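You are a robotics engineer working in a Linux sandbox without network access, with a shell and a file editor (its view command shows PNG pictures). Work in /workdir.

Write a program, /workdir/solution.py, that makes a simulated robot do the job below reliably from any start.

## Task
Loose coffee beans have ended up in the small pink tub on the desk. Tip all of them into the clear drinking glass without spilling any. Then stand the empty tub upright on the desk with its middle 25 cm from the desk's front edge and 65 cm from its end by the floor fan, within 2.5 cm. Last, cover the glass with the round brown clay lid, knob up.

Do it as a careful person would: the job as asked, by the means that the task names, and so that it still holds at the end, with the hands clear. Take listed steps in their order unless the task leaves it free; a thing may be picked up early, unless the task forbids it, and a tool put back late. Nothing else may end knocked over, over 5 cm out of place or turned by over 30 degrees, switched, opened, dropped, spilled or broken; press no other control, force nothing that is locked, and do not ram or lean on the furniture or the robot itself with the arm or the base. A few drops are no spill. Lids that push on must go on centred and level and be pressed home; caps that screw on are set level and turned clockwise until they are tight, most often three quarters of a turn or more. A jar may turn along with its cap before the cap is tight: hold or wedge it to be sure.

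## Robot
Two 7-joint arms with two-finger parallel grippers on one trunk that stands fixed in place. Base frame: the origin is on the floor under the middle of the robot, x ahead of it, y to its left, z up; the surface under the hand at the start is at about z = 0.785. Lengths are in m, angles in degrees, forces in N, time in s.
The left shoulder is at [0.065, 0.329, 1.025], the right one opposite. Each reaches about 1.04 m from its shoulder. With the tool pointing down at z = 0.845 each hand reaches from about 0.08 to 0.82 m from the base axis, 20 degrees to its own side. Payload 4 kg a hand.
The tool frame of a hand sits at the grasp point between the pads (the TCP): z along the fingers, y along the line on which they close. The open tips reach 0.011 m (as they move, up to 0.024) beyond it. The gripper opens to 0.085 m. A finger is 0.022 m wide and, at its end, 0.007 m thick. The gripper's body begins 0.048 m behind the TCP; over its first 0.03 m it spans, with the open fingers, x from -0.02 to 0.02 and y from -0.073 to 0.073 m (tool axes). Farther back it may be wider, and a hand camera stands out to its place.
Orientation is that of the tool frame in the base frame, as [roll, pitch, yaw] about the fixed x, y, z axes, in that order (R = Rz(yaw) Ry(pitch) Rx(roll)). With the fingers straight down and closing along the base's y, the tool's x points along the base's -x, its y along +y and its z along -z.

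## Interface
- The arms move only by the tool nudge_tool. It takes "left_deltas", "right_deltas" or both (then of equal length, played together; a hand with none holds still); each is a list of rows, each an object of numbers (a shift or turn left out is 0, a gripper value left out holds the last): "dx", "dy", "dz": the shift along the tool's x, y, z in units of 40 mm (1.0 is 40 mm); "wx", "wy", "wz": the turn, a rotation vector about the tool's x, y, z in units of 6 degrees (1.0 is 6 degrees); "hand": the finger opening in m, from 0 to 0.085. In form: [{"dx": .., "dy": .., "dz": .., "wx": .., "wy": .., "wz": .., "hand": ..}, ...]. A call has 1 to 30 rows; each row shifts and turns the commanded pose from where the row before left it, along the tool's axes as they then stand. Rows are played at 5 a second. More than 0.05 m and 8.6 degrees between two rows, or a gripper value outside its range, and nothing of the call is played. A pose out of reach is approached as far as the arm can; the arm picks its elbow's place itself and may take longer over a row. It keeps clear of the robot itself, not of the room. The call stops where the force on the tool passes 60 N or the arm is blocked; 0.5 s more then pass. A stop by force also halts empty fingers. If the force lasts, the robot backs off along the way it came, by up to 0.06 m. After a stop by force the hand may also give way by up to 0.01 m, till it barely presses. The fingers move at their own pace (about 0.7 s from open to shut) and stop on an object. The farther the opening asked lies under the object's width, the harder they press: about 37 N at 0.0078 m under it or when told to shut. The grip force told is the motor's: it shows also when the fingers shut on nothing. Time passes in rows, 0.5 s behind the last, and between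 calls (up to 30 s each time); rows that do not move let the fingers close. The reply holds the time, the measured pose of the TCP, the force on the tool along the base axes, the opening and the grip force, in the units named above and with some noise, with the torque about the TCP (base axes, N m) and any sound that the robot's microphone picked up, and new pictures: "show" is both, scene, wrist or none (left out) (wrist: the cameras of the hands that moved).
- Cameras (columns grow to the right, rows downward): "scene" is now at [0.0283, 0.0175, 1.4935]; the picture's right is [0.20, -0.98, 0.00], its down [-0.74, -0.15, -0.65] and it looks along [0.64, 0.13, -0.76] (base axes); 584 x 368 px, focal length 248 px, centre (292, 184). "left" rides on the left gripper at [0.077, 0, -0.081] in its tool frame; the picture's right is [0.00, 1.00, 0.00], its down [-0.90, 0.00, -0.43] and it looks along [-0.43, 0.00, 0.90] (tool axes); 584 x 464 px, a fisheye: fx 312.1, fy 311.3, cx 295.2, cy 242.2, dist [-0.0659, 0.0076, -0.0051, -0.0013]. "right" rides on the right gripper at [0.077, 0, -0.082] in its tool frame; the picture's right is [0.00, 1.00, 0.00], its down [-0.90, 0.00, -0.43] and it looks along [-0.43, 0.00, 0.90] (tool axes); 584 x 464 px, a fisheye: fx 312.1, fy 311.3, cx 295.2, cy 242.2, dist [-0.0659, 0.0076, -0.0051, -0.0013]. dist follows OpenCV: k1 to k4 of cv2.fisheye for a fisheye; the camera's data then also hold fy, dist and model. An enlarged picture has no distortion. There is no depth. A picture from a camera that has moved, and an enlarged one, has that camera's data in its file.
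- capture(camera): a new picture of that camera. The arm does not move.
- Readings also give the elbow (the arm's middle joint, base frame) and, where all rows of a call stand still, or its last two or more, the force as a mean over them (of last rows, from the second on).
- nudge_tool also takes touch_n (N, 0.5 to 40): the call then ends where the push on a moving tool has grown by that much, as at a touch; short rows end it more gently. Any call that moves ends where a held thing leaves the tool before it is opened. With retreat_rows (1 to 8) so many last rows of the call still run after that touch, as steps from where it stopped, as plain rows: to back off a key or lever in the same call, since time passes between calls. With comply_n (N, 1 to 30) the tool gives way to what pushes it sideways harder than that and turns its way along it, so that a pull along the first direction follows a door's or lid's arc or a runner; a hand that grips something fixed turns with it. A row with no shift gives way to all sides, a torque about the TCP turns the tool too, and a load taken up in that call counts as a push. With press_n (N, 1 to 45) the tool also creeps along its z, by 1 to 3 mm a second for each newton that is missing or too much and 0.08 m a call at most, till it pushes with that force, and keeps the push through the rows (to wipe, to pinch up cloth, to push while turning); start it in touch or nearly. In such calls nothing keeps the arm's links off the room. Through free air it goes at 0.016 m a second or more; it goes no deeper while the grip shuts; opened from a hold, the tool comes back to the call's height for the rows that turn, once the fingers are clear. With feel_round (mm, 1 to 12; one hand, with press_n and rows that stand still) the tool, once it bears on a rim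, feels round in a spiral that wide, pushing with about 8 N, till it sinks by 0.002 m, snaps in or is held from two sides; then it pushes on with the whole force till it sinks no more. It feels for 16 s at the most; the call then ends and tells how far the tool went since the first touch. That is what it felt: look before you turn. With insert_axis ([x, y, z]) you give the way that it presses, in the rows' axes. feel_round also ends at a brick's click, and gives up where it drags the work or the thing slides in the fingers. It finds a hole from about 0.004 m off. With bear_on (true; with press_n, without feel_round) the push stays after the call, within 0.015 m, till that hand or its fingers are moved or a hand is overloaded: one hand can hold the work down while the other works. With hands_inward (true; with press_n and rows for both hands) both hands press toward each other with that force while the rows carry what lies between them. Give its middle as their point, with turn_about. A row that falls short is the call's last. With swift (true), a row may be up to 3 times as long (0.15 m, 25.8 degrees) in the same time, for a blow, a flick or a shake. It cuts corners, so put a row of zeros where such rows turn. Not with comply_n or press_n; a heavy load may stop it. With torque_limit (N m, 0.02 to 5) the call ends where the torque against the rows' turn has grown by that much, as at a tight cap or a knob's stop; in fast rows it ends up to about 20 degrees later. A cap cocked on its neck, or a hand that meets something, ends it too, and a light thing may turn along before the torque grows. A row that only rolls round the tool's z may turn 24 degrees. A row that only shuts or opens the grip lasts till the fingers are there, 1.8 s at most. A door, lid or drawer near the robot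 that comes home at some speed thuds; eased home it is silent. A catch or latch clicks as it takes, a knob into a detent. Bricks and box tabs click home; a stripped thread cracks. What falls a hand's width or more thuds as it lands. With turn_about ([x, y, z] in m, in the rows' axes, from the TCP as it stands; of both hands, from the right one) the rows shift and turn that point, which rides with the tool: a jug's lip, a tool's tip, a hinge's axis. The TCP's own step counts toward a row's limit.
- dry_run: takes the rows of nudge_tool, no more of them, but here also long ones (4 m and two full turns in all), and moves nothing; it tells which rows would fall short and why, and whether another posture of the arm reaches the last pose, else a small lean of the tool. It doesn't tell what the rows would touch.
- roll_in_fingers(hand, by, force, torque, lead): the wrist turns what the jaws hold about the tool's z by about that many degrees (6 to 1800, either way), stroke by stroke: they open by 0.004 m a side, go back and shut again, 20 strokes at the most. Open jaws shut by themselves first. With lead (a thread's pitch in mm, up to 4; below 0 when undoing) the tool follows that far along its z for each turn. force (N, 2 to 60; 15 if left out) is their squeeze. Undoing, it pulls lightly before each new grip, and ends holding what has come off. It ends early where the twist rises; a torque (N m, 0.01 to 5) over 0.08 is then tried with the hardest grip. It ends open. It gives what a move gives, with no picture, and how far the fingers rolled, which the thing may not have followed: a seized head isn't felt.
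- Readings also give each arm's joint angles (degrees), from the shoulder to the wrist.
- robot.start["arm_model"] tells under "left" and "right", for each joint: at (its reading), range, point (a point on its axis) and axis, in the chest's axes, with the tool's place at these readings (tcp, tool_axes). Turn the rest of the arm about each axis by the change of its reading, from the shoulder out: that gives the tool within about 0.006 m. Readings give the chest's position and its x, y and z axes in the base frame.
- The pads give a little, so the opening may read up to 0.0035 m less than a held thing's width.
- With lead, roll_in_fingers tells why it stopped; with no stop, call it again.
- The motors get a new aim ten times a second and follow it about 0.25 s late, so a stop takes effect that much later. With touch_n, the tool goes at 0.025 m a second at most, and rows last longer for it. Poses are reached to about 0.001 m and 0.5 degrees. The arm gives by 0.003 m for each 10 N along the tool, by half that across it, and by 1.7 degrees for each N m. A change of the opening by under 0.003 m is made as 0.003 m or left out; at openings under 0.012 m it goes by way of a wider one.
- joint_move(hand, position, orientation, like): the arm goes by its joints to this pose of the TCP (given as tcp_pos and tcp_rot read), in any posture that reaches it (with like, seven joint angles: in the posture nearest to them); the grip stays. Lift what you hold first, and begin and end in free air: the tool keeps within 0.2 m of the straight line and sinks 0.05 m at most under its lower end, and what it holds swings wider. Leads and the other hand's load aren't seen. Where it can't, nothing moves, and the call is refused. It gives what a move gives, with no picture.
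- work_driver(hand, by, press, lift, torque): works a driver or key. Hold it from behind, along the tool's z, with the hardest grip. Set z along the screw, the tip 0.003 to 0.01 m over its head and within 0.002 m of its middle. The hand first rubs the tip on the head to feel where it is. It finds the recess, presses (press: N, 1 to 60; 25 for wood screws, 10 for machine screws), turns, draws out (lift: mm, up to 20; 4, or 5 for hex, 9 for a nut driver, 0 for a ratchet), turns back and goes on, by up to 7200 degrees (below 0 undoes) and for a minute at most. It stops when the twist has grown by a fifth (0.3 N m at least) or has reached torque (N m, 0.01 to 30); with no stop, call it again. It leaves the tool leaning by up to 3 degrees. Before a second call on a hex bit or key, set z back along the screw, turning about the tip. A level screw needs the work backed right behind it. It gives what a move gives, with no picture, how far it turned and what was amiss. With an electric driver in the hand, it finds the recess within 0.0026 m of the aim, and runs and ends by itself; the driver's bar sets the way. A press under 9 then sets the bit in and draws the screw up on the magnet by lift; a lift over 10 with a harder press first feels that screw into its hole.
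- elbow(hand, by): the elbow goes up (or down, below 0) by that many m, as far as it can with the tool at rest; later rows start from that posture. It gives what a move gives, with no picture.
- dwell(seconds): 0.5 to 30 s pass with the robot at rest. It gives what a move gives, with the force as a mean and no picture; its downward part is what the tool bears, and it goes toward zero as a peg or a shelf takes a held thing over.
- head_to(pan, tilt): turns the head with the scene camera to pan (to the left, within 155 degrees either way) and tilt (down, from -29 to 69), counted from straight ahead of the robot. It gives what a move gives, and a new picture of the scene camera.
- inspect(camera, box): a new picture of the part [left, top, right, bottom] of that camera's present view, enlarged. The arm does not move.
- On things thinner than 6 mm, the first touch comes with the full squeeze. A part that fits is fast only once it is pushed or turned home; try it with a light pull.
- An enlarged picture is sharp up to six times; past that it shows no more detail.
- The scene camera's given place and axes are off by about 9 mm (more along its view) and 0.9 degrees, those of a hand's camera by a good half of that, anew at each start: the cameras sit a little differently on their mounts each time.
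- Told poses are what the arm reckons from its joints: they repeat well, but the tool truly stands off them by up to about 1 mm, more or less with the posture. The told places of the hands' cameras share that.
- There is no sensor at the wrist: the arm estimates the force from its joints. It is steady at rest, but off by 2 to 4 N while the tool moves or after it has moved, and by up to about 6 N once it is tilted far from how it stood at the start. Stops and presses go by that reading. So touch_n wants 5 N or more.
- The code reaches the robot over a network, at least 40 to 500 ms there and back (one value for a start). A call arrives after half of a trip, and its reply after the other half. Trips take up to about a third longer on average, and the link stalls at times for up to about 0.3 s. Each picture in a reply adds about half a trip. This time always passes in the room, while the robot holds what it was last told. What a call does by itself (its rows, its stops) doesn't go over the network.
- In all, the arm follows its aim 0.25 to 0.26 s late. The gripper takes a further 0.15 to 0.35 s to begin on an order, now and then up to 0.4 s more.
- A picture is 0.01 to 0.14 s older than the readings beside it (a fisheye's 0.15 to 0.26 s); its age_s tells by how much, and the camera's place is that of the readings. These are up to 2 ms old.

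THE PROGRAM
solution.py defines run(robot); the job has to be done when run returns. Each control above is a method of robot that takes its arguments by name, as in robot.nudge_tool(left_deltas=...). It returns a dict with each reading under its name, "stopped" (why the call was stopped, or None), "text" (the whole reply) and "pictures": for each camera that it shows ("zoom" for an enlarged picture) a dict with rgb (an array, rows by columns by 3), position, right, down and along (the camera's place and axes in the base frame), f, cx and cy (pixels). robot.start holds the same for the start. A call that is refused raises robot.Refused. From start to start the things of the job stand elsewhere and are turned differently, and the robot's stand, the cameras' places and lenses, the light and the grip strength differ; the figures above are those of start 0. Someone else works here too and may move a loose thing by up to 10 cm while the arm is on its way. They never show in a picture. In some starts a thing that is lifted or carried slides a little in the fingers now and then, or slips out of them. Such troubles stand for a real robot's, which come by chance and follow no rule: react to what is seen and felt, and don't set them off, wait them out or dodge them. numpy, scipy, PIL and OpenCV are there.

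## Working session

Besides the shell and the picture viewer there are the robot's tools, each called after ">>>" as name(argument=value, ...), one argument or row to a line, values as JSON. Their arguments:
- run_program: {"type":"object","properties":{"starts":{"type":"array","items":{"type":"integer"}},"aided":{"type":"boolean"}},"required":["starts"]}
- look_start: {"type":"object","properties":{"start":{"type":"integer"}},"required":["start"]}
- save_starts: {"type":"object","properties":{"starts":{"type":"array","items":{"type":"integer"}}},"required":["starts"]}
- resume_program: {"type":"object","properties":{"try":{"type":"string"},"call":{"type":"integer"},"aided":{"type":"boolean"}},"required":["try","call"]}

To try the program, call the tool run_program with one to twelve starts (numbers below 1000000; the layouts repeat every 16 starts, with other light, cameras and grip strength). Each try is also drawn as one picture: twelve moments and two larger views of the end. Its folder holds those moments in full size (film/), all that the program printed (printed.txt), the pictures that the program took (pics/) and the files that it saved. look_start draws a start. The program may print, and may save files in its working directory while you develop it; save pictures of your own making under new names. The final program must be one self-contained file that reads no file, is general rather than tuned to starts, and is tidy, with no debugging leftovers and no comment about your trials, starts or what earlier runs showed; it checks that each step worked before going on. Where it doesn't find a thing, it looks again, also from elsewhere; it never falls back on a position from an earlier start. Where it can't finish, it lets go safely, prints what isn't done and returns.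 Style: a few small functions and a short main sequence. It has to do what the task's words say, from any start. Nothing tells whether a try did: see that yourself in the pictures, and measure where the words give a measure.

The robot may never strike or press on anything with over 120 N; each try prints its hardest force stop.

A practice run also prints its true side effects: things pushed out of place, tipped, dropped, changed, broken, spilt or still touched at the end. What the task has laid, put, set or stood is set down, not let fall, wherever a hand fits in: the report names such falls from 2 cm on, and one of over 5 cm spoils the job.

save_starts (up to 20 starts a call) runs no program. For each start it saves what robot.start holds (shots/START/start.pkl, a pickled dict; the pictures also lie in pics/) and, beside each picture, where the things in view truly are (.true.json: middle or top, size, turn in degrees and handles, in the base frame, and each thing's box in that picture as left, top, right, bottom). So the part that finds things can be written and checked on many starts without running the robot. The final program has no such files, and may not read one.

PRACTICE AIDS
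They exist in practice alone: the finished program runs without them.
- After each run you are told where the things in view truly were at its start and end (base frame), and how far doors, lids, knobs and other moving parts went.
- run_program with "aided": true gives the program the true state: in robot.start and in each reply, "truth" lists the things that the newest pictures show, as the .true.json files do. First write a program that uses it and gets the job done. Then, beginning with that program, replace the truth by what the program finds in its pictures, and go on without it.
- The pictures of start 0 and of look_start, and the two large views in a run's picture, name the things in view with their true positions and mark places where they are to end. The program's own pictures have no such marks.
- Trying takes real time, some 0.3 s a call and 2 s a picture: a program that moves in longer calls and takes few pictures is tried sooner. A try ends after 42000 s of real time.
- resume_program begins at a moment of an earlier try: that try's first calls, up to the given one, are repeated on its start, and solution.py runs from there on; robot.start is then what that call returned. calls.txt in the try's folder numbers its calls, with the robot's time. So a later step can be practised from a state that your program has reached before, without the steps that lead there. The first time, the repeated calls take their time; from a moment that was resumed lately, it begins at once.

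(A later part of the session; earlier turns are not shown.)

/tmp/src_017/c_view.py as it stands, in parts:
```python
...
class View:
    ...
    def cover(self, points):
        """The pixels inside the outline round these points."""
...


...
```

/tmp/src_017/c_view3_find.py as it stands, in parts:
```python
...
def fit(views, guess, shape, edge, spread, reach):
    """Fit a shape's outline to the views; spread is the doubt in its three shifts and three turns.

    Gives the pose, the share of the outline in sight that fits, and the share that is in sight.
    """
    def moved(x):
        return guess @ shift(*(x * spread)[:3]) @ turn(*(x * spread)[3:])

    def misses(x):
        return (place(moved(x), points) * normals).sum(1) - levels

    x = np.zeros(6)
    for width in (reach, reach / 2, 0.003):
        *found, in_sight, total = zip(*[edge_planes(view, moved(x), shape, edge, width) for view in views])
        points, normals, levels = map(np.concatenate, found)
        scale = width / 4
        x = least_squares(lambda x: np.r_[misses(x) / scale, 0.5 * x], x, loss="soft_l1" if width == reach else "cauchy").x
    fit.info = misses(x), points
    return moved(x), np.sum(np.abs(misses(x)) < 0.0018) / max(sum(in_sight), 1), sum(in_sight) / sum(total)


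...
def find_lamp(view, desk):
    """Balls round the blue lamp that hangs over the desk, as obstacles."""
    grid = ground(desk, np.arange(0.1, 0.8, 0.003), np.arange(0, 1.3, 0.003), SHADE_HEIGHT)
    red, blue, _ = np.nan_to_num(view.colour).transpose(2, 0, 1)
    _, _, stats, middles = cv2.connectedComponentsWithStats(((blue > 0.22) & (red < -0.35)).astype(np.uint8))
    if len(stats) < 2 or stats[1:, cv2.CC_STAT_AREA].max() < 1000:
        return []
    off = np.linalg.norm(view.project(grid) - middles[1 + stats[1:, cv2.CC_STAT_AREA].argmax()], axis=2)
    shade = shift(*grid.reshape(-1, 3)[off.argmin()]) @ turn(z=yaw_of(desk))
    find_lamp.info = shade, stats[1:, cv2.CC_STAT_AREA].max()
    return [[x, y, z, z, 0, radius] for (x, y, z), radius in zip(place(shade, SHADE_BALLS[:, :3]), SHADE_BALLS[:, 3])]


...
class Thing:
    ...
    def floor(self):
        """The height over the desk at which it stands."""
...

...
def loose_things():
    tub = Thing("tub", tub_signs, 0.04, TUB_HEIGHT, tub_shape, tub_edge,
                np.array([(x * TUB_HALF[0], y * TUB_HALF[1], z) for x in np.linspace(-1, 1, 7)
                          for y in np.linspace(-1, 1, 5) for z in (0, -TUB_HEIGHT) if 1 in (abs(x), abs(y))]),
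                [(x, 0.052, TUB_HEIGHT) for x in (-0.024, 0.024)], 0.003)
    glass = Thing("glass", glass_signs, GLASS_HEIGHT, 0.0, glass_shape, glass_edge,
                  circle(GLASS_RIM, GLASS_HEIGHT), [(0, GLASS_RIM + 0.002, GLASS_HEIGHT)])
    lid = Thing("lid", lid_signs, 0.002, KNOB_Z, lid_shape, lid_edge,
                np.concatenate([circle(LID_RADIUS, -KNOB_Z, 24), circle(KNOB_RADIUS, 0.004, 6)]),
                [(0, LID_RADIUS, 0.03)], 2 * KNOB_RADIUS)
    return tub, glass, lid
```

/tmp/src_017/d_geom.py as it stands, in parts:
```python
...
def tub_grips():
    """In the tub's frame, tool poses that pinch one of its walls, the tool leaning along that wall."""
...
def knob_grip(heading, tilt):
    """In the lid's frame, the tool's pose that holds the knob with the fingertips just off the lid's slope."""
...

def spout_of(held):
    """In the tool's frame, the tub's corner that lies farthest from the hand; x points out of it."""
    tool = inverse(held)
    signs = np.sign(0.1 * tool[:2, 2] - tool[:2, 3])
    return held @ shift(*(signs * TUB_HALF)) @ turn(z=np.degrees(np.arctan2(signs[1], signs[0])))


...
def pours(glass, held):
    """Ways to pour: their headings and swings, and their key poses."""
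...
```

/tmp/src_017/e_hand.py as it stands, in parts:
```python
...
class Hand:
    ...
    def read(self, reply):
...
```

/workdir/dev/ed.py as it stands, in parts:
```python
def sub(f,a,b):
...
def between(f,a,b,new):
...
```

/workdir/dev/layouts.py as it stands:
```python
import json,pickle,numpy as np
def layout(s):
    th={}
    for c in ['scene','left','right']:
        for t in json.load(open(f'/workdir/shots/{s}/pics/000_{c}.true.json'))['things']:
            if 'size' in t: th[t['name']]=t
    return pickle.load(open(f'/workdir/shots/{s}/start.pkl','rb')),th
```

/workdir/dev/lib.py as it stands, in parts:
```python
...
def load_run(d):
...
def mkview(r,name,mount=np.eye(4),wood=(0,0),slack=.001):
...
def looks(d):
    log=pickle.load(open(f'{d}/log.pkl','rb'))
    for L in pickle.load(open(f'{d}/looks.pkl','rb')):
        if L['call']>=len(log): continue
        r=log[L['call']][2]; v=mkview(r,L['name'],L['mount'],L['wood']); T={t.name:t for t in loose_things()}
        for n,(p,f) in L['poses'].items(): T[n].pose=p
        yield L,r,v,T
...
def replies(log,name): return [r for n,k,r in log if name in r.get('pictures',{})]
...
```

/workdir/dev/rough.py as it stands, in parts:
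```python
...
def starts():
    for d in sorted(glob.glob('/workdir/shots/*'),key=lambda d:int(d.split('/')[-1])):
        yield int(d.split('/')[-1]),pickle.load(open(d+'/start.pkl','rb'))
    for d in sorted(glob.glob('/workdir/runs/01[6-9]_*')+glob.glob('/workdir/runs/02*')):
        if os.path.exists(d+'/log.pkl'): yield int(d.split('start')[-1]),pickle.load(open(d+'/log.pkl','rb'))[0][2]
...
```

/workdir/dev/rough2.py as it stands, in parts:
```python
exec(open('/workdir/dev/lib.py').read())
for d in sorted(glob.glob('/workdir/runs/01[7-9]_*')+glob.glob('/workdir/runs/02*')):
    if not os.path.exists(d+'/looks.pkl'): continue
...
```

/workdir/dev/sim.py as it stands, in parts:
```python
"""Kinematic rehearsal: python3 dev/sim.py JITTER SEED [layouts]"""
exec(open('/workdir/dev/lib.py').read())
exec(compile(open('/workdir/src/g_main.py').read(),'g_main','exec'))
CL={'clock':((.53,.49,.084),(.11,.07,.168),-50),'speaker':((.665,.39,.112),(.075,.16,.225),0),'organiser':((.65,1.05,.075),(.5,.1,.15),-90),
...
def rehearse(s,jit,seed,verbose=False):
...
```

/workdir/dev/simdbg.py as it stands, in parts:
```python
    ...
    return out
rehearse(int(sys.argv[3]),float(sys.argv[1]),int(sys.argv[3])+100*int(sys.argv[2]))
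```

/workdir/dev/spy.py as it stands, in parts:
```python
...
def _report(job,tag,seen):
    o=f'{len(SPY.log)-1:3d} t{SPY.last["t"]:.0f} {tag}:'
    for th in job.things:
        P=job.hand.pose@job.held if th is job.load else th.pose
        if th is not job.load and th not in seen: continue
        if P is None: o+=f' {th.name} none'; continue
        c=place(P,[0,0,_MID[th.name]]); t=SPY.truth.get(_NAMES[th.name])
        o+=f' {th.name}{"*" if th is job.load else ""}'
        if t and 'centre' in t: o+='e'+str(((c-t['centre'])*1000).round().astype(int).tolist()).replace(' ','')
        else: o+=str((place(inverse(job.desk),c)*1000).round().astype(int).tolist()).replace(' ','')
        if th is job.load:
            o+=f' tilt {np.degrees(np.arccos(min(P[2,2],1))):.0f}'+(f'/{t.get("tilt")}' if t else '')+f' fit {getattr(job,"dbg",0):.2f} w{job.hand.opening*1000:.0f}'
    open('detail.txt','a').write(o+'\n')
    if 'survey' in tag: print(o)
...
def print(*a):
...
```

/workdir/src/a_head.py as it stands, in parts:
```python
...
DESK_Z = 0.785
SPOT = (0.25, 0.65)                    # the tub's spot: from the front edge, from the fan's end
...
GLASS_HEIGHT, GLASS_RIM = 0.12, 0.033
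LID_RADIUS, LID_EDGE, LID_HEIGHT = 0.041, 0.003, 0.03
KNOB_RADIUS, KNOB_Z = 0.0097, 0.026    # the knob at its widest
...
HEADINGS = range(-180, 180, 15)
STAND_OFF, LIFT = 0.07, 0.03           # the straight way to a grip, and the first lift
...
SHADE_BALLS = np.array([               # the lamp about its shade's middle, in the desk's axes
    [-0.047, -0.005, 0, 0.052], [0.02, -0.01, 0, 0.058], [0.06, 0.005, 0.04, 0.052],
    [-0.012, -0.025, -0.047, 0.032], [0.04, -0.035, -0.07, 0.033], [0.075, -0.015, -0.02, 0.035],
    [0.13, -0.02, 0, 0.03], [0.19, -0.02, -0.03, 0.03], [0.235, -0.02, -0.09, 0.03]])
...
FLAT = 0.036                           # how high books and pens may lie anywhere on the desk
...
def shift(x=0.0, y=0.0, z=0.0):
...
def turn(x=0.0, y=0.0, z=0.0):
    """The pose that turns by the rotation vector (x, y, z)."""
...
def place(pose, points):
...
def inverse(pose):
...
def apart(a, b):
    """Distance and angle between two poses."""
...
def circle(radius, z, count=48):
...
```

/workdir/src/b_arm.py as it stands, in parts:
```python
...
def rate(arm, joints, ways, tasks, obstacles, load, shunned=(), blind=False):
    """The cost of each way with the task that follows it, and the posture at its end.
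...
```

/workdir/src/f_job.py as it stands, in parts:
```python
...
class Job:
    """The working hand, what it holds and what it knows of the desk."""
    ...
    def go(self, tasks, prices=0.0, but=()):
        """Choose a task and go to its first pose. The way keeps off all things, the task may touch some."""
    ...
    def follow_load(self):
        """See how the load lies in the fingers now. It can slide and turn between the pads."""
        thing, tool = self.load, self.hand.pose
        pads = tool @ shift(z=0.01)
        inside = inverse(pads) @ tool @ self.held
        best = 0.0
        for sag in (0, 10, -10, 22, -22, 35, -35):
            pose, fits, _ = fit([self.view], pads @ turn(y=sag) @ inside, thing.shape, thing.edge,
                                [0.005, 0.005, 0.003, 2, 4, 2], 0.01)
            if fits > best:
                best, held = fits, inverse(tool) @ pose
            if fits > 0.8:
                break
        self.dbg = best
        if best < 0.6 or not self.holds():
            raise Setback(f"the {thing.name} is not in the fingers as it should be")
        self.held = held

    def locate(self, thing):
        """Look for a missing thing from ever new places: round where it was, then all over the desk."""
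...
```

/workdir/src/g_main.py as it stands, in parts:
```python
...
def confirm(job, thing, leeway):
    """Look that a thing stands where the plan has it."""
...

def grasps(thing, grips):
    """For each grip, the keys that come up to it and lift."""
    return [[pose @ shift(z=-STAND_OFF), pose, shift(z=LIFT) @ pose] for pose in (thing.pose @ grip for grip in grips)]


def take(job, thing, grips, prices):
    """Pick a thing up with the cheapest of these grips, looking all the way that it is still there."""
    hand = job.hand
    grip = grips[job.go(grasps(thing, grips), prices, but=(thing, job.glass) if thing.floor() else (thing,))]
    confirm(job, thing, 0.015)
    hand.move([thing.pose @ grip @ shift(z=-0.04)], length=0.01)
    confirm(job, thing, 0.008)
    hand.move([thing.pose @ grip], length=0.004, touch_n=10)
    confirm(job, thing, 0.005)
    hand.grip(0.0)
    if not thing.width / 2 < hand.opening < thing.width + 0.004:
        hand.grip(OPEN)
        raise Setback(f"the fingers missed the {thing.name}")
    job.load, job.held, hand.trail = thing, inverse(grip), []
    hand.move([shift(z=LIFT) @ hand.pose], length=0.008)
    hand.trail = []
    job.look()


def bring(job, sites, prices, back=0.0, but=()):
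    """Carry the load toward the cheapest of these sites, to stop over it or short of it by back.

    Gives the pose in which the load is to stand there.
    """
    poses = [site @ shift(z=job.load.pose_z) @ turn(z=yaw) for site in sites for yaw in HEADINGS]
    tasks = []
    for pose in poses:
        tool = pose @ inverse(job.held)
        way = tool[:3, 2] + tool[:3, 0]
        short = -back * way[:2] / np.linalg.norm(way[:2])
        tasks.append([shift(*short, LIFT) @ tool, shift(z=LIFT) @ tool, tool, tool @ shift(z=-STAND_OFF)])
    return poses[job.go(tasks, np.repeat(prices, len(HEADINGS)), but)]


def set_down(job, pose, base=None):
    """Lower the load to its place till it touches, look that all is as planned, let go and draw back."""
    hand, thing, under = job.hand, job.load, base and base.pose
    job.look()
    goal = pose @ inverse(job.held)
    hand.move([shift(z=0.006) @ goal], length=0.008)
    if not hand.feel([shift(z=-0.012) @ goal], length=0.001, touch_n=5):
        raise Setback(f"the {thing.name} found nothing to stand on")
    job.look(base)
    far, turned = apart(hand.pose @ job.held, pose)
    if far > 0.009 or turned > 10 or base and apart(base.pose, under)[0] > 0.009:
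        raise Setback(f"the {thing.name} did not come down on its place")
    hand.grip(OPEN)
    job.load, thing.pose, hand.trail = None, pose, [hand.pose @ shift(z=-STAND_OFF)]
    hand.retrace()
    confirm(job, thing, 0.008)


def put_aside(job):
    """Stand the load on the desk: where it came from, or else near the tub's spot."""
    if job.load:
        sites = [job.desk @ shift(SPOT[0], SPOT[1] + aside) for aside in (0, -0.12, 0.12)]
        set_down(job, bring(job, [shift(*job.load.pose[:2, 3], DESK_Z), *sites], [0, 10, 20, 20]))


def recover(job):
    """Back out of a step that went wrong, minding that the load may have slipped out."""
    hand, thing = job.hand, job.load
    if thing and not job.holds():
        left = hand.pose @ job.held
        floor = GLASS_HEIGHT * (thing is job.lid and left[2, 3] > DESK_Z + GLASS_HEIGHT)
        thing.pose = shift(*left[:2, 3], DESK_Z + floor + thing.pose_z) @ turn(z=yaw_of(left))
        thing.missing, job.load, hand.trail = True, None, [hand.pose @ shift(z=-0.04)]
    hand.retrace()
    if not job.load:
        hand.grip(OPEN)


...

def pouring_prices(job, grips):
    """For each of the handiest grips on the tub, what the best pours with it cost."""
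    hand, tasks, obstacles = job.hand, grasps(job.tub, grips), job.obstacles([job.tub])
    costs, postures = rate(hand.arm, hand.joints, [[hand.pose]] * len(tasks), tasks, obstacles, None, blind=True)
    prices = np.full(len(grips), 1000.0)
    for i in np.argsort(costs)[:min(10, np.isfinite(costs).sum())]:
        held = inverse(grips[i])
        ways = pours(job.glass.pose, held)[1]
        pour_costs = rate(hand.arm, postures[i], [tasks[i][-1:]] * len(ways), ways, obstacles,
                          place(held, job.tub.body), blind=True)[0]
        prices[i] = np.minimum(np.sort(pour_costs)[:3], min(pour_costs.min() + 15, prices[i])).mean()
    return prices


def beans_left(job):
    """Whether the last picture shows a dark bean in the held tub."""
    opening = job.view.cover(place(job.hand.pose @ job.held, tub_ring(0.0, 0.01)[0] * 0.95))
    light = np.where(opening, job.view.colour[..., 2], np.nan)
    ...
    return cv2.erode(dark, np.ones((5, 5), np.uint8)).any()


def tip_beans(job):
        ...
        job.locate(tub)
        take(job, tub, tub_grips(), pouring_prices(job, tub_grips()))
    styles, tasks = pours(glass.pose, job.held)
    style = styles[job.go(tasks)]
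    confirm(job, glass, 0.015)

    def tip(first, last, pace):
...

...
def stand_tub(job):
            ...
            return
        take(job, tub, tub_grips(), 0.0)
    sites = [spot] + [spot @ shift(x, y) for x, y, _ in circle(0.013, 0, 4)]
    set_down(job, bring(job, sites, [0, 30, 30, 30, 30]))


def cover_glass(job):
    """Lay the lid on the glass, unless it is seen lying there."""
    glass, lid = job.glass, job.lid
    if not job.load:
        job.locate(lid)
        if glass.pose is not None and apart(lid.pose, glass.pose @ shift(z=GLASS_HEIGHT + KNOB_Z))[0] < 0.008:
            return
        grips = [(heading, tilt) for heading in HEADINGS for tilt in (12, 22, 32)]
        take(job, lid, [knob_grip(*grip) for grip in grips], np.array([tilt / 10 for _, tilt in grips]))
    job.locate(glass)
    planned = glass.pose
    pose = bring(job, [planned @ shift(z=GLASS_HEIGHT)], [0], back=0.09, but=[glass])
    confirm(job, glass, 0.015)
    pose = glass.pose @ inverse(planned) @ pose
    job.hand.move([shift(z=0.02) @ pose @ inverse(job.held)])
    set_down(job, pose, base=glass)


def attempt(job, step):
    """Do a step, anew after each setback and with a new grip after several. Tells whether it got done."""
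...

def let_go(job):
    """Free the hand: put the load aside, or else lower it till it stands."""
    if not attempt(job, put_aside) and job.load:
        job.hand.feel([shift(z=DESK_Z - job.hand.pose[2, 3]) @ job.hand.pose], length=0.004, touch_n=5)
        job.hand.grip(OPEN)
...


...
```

```bash
cd /workdir && python3 - <<'EOF'
exec(open('/workdir/dev/ed.py').read())
between('g_main.py','def grasps(thing, grips):','    confirm(job, thing, 0.015)','''def choose_grip(job, thing, grips, sequel, prices):
    """Go to stand off the grip that is handiest, also for the tasks that sequel gives for it."""
    hand, but = job.hand, (thing, job.glass) if thing.floor() else (thing,)
    tasks = [[pose @ shift(z=-STAND_OFF), pose, shift(z=LIFT) @ pose] for pose in thing.pose @ np.array(grips)]
    costs, postures = rate(hand.arm, hand.joints, [[hand.pose]] * len(tasks), tasks, job.obstacles(but), None, blind=True)
    obstacles = job.obstacles((thing, job.glass) if thing is job.lid else but)
    later, budget = np.full(len(grips), 1000.0), 1200
    for i in np.argsort(costs)[:np.isfinite(costs).sum()]:
        ways = sequel(inverse(grips[i]))
        budget -= len(ways)
        if budget >= 0:
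            rates = rate(hand.arm, postures[i], [tasks[i][-1:]] * len(ways), ways, obstacles,
                         place(inverse(grips[i]), thing.body), blind=True)[0]
            later[i] = np.minimum(np.sort(rates)[:3], min(rates.min() + 15, later[i])).mean()
    return grips[job.go(tasks, prices + later, but)]


def take(job, thing, grips, sequel, prices=0.0):
    """Pick a thing up, looking all the way that it is still there."""
    hand, grip = job.hand, choose_grip(job, thing, grips, sequel, prices)
''')
between('g_main.py','def bring(','def set_down','''def bring(job, sites, prices, but=()):
    """Carry the load toward the cheapest of these sites. Gives the pose in which it is to stand there."""
    poses, tasks = landings(job.load, job.held, sites)
    return poses[job.go(tasks, np.repeat(prices, len(HEADINGS)), but)]


''')
between('g_main.py','def put_aside','def recover','''def put_aside(job):
    """Stand the load on the desk: near the tub's spot, or else where it came from."""
    if job.load:
        sites = [job.desk @ shift(SPOT[0] - front, SPOT[1] + aside) for front in (0.03, 0.14) for aside in (-0.13, 0, 0.13)]
        set_down(job, bring(job, [*sites, shift(*job.load.pose[:2, 3], DESK_Z)], [0] * len(sites) + [50]))


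''')
between('g_main.py','def pouring_prices','def beans_left','')
sub('g_main.py','take(job, tub, tub_grips(), pouring_prices(job, tub_grips()))','take(job, tub, tub_grips(), lambda held: pours(glass.pose, held)[1])')
sub('g_main.py','''        take(job, tub, tub_grips(), 0.0)
''','''        take(job, tub, tub_grips(), lambda held: landings(tub, held, [spot])[1])
''')
between('g_main.py','def cover_glass','    confirm(job, glass, 0.015)\n    pose = glass','''def cover_glass(job):
    """Lay the lid on the glass, unless it is seen lying there."""
    glass, lid = job.glass, job.lid
    job.locate(glass)
    if not job.load:
        job.locate(lid)
        mouth = glass.pose @ shift(z=GLASS_HEIGHT)
        if apart(lid.pose, mouth @ shift(z=KNOB_Z))[0] < 0.008:
            return
        grips = [(heading, tilt) for heading in HEADINGS for tilt in (12, 22, 32)]
        take(job, lid, [knob_grip(*grip) for grip in grips], lambda held: landings(lid, held, [mouth])[1],
             np.array([tilt / 5 for _, tilt in grips]))
    planned = glass.pose
    pose = bring(job, [planned @ shift(z=GLASS_HEIGHT)], [0], but=[glass])
''')
sub('d_geom.py','''def spout_of(''','''def landings(thing, held, sites):
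    """Ways to set a held thing down: the poses in which it would stand at the sites, and the tool's key poses.

    Before a raised site the hand stops short, so that its camera can see the site.
    """
    poses = [site @ shift(z=thing.pose_z) @ turn(z=yaw) for site in sites for yaw in HEADINGS]
    tasks, back = [], 0.09 * (sites[0][2, 3] > DESK_Z + FLAT)
    for tool in np.array(poses) @ inverse(held):
        way = tool[:2, 2] + tool[:2, 0]
        short = shift(*-back * way / np.linalg.norm(way), LIFT)
        tasks.append([short @ tool, shift(z=LIFT) @ tool, tool, tool @ shift(z=-STAND_OFF)])
    return poses, tasks


def spout_of(''')
EOF
export OMP_NUM_THREADS=1 OPENBLAS_NUM_THREADS=1; ( (for k in 0 1 2 3; do python3 dev/sim.py -1 $k; done) > /tmp/sim0.txt 2>&1 &  (for k in 4 5 6; do python3 dev/sim.py -1 $k; done; python3 dev/sim.py 0 0) > /tmp/sim1.txt 2>&1; wait); cat /tmp/sim0.txt /tmp/sim1.txt > /tmp/sim.txt;  wc -l /tmp/sim.txt; grep -n -E "FAIL|free|rror" /tmp/sim.txt; tail -16 /tmp/sim.txt
```

```text
Still running in the background as job /tmp/bash_jobs.1000/bd28a6b78658 (pid 4763).
```

```bash
cat /tmp/bash_jobs.1000/bd28a6b78658/stdout /tmp/bash_jobs.1000/bd28a6b78658/stderr
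```

```text
128 /tmp/sim.txt
6: 5 ok  rows 397 spare 8 elbow 1.19 lampbase 54 organiser 65 books 85 17s {'tub': [0.47, 0.84], 'glass': [0.15, 0.71], 'lid': [0.05, 0.44]} 4 {'there is no free way '} 
18: 1 ok  rows 349 spare 5 elbow 1.20 lampbase 20 organiser 64 pen 99 16s {'tub': [0.5, 0.71], 'glass': [0.2, 0.79], 'lid': [0.1, 0.67]} 4 {'there is no free way '} 
70: 5 FAIL1 rows 0 spare 99 elbow 9.00  2s {'tub': [0.49, 0.66], 'glass': [0.18, 0.87], 'lid': [0.15, 0.48]} 10 {'there is no free way '} 
86: 5 ok  rows 409 spare 6 elbow 1.17 atlas 16 lampbase 37 organiser 57 21s {'tub': [0.48, 0.81], 'glass': [0.05, 0.9], 'lid': [0.19, 0.49]} 4 {'there is no free way '} 
 0 ok  rows 310 spare 35 elbow 1.05 atlas 80 lampbase 113 books 114 12s    
 1 ok  rows 316 spare 21 elbow 1.22 pen 94 clock 111 phone 139 14s    
 2 ok  rows 338 spare 14 elbow 1.18 lampbase 12 organiser 61 clock 109 8s    
 3 ok  rows 309 spare 20 elbow 1.14 books 46 atlas 55 lampbase 156 10s    
 4 ok  rows 287 spare 9 elbow 1.16 lampbase 44 books 48 organiser 55 12s    
 5 ok  rows 362 spare 5 elbow 1.19 books 43 atlas 61 lampbase 126 12s    
 6 ok  rows 334 spare 16 elbow 1.16 clock 69 atlas 85 pen 131 13s    
 7 ok  rows 353 spare 18 elbow 1.18 lampbase 48 clock 54 atlas 100 10s    
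 8 ok  rows 370 spare 24 elbow 1.16 atlas 68 pen 111 books 129 13s    
 9 ok  rows 334 spare 20 elbow 1.24 atlas 58 pen 113 books 120 12s    
10 ok  rows 385 spare 15 elbow 1.22 lampbase 61 organiser 100 atlas 101 12s    
11 ok  rows 337 spare 19 elbow 1.07 books 41 atlas 59 organiser 96 16s    
12 ok  rows 267 spare 32 elbow 1.17 lampbase 92 atlas 95 clock 104 13s    
13 ok  rows 365 spare 9 elbow 1.12 books 30 organiser 35 lampbase 79 16s    
14 ok  rows 287 spare 21 elbow 1.07 atlas 59 clock 87 pen 122 13s    
15 ok  rows 339 spare 23 elbow 1.14 books 31 atlas 69 organiser 126 16s    
```

```bash
cd /workdir && export OMP_NUM_THREADS=1 OPENBLAS_NUM_THREADS=1; python3 dev/simdbg.py -1 4 5 | uniq; cat > /tmp/t.py <<'EOF'
import sys
sys.argv=['x','-1','4','5']
src=open('/workdir/dev/simdbg.py').read().replace("rehearse(int","""_o=Job.obstacles
Job.obstacles=lambda s,but=():[o for o in _o(s,but) if not(o[4]==.1)]
rehearse(int""")
exec(src)
EOF
python3 /tmp/t.py | uniq
```

```text
choose_grip/take feasible blind 0 / 32 q [-13, -9, 0, 106, 3, 79, -32] at [0.32 0.4  1.1 ] FAIL
 5 FAIL1 rows 0 spare 99 elbow 9.00  3s {'tub': [0.49, 0.66], 'glass': [0.18, 0.87], 'lid': [0.15, 0.48]} 10 {'there is no free way '} 
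choose_grip/take feasible blind 3 / 32 q [-13, -9, 0, 106, 3, 79, -32] at [0.32 0.4  1.1 ] task 10 blind cost 6 keys 3
tip_beans/attempt feasible blind 1 / 120 q [-11, 70, 20, 41, 26, 94, -117] at [0.56 0.69 0.87] task 99 blind cost 14 keys 3
bring/stand_tub feasible blind 30 / 120 q [17, 25, 20, 114, 17, 86, -154] at [0.24 0.43 0.97] task 11 blind cost 1 keys 1
choose_grip/take feasible blind 42 / 72 q [17, 43, 15, 101, 32, 71, -143] at [0.41 0.48 0.88] task 54 blind cost 1 keys 3
bring/cover_glass feasible blind 16 / 24 q [5, 34, 7, 98, 6, 56, -137] at [0.48 0.37 0.86] task 12 blind cost 2 keys 3
locate/stand_tub feasible blind 24 / 40 q [-33, 9, 21, 104, 9, 66, -85] at [0.24 0.65 1.02] task 11 blind cost 1 keys 1
 5 ok  rows 336 spare 12 elbow 1.13 clock -7 lampbase 30 organiser 108 11s {'tub': [0.49, 0.66], 'glass': [0.18, 0.87], 'lid': [0.15, 0.48]}   
```

```bash
cd /workdir && cat > dev/lampeval.py <<'EOF'
exec(open('/workdir/dev/lib.py').read())
for d in sorted(glob.glob('/workdir/runs/01[6-9]_*')+glob.glob('/workdir/runs/02*')):
    if not os.path.exists(d+'/looks.pkl') or d.endswith('33'): continue
    log,th,desk,name,pics=load_run(d); L=pickle.load(open(d+'/looks.pkl','rb'))
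    if not L: continue
    L=L[0]; v=mkview(replies(log[1:],name)[2],name,L['mount'],L['wood'])
    B=find_lamp(v,desk); sh=place(inverse(desk),np.array(B[0][:3]))-SHADE_BALLS[0,:3]
    m=v.cover(place(desk,np.array([.375,.72,.35])+circle(.03,0)))|v.cover(place(desk,np.array([.375,.72,.35])+circle(.03,0)[:,[2,0,1]]))
    c=v.colour[m]; red,blue=np.nan_to_num(v.colour[...,0]),np.nan_to_num(v.colour[...,1])
    _, _, stats, _ = cv2.connectedComponentsWithStats(((blue > 0.22) & (red < -0.35)).astype(np.uint8))
    print(d[-11:],sh.round(3),np.sort(stats[1:,4])[::-1][:3],'red',np.percentile(c[:,0],[50,90]).round(2),'blue',np.percentile(c[:,1],[10,50]).round(2),'wood',np.round(L['wood'],2),'light',np.nanmedian(v.colour[...,2]).round(1))
EOF
python3 dev/lampeval.py
```

```text
016_start32 [0.373 0.72  0.35 ] [7129    3    3] red [-0.62 -0.51] blue [0.25 0.28] wood [ 0.2  -0.09] light 4.6
016_start34 [0.373 0.717 0.35 ] [7360  130   25] red [-0.64 -0.56] blue [0.31 0.33] wood [ 0.3  -0.18] light 4.5
016_start35 [0.376 0.72  0.35 ] [7085   25   10] red [-0.66 -0.62] blue [0.3  0.32] wood [ 0.18 -0.08] light 4.5
016_start36 [0.373 0.72  0.35 ] [7519   33   22] red [-0.65 -0.61] blue [0.28 0.31] wood [ 0.2  -0.08] light 4.4
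016_start37 [0.373 0.717 0.35 ] [7273   36   32] red [-0.69 -0.61] blue [0.28 0.3 ] wood [ 0.2  -0.09] light 4.6
016_start38 [0.376 0.72  0.35 ] [7419   40   16] red [-0.64 -0.6 ] blue [0.28 0.31] wood [ 0.2  -0.09] light 4.6
016_start39 [0.37 0.72 0.35] [7396   23   17] red [-0.65 -0.6 ] blue [0.27 0.3 ] wood [ 0.21 -0.13] light 4.5
016_start40 [0.373 0.717 0.35 ] [7152   13   12] red [-0.66 -0.61] blue [0.28 0.3 ] wood [ 0.17 -0.06] light 4.5
016_start41 [0.373 0.72  0.35 ] [7627   86   15] red [-0.61 -0.52] blue [0.26 0.28] wood [ 0.23 -0.13] light 4.7
016_start42 [0.373 0.72  0.35 ] [7837   91   24] red [-0.65 -0.62] blue [0.3  0.32] wood [ 0.24 -0.12] light 4.4
016_start43 [0.364 0.717 0.35 ] [8116   25   18] red [-0.66 -0.59] blue [0.29 0.32] wood [ 0.21 -0.09] light 4.5
017_start34 [0.367 0.714 0.35 ] [7885   77   37] red [-0.66 -0.61] blue [0.31 0.34] wood [ 0.3  -0.18] light 4.4
017_start39 [0.367 0.717 0.35 ] [7968   24   19] red [-0.66 -0.6 ] blue [0.27 0.3 ] wood [ 0.21 -0.13] light 4.4
017_start43 [0.373 0.723 0.35 ] [8826   46   25] red [-0.66 -0.61] blue [0.29 0.32] wood [ 0.21 -0.09] light 4.4
017_start44 [0.367 0.714 0.35 ] [8045   18   16] red [-0.65 -0.61] blue [0.3  0.32] wood [ 0.21 -0.15] light 4.5
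017_start45 [0.373 0.72  0.35 ] [7894   13    2] red [-0.61 -0.55] blue [0.27 0.29] wood [ 0.29 -0.12] light 4.5
017_start46 [0.367 0.714 0.35 ] [8226   26   21] red [-0.65 -0.6 ] blue [0.29 0.31] wood [ 0.22 -0.14] light 4.5
017_start47 [0.37  0.717 0.35 ] [8266   23   20] red [-0.66 -0.62] blue [0.29 0.31] wood [ 0.2  -0.08] light 4.4
017_start48 [0.367 0.717 0.35 ] [7995   25   20] red [-0.63 -0.56] blue [0.28 0.31] wood [ 0.22 -0.14] light 4.5
017_start49 [0.385 0.714 0.35 ] [6179   29   22] red [-0.71 -0.59] blue [0.31 0.35] wood [ 0.22 -0.14] light 4.5
017_start50 [0.37  0.717 0.35 ] [8071   17   14] red [-0.63 -0.52] blue [0.26 0.29] wood [ 0.2  -0.07] light 4.5
017_start51 [0.367 0.714 0.35 ] [8453   94   21] red [-0.65 -0.6 ] blue [0.29 0.32] wood [ 0.2 -0.1] light 4.5
```

```bash
cd /workdir && python3 - <<'EOF'
exec(open('/workdir/dev/ed.py').read())
sub('c_view3_find.py','    fit.info = misses(x), points\n','')
sub('c_view3_find.py','    find_lamp.info = shade, stats[1:, cv2.CC_STAT_AREA].max()\n','')
sub('c_view3_find.py','(blue > 0.22) & (red < -0.35)','(blue > 0.16) & (red < -0.38)')
sub('c_view3_find.py','[(0, LID_RADIUS, 0.03)]','[(0, LID_RADIUS, LID_HEIGHT)]')
sub('f_job.py','        self.dbg = best\n','')
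sub('g_main.py','''    """Free the hand: put the load aside, or else lower it till it stands."""
''','''    """Free the hand: put the load aside, or else lower it till it stands."""
    attempt(job, recover)
''')
sub('g_main.py','''        recover(job)
        let_go(job)
''','''        let_go(job)
''')
s=open('/workdir/dev/spy.py').read().replace(''' fit {getattr(job,"dbg",0):.2f}''','')
open('/workdir/dev/spy.py','w').write(s)
EOF
python3 dev/lampeval.py | cut -c1-60 | head -30; dev/build.sh
```

```text
016_start32 [0.376 0.72  0.35 ] [7129    3    3] red [-0.62 
016_start34 [0.376 0.72  0.35 ] [7360  130   25] red [-0.64 
016_start35 [0.376 0.72  0.35 ] [7085   25   10] red [-0.66 
016_start36 [0.373 0.72  0.35 ] [7519   33   22] red [-0.65 
016_start37 [0.376 0.72  0.35 ] [7273   36   32] red [-0.69 
016_start38 [0.376 0.72  0.35 ] [7419   40   16] red [-0.64 
016_start39 [0.37 0.72 0.35] [7396   23   17] red [-0.65 -0.
016_start40 [0.376 0.72  0.35 ] [7152   13   12] red [-0.66 
016_start41 [0.373 0.72  0.35 ] [7627   86   15] red [-0.61 
016_start42 [0.373 0.72  0.35 ] [7837   91   24] red [-0.65 
016_start43 [0.364 0.717 0.35 ] [8116   25   18] red [-0.66 
017_start34 [0.367 0.714 0.35 ] [7885   77   37] red [-0.66 
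017_start39 [0.37 0.72 0.35] [7968   24   19] red [-0.66 -0.
017_start43 [0.376 0.723 0.35 ] [8826   46   25] red [-0.66 
017_start44 [0.37  0.717 0.35 ] [8045   18   16] red [-0.65 
017_start45 [0.373 0.72  0.35 ] [7894   13    2] red [-0.61 
017_start46 [0.367 0.714 0.35 ] [8226   26   21] red [-0.65 
017_start47 [0.37  0.717 0.35 ] [8266   23   20] red [-0.66 
017_start48 [0.367 0.717 0.35 ] [7995   25   20] red [-0.63 
017_start49 [0.385 0.714 0.35 ] [6179   29   22] red [-0.71 
017_start50 [0.37  0.717 0.35 ] [8071   17   14] red [-0.63 
017_start51 [0.367 0.714 0.35 ] [8453   94   21] red [-0.65 
1155 solution.py
```

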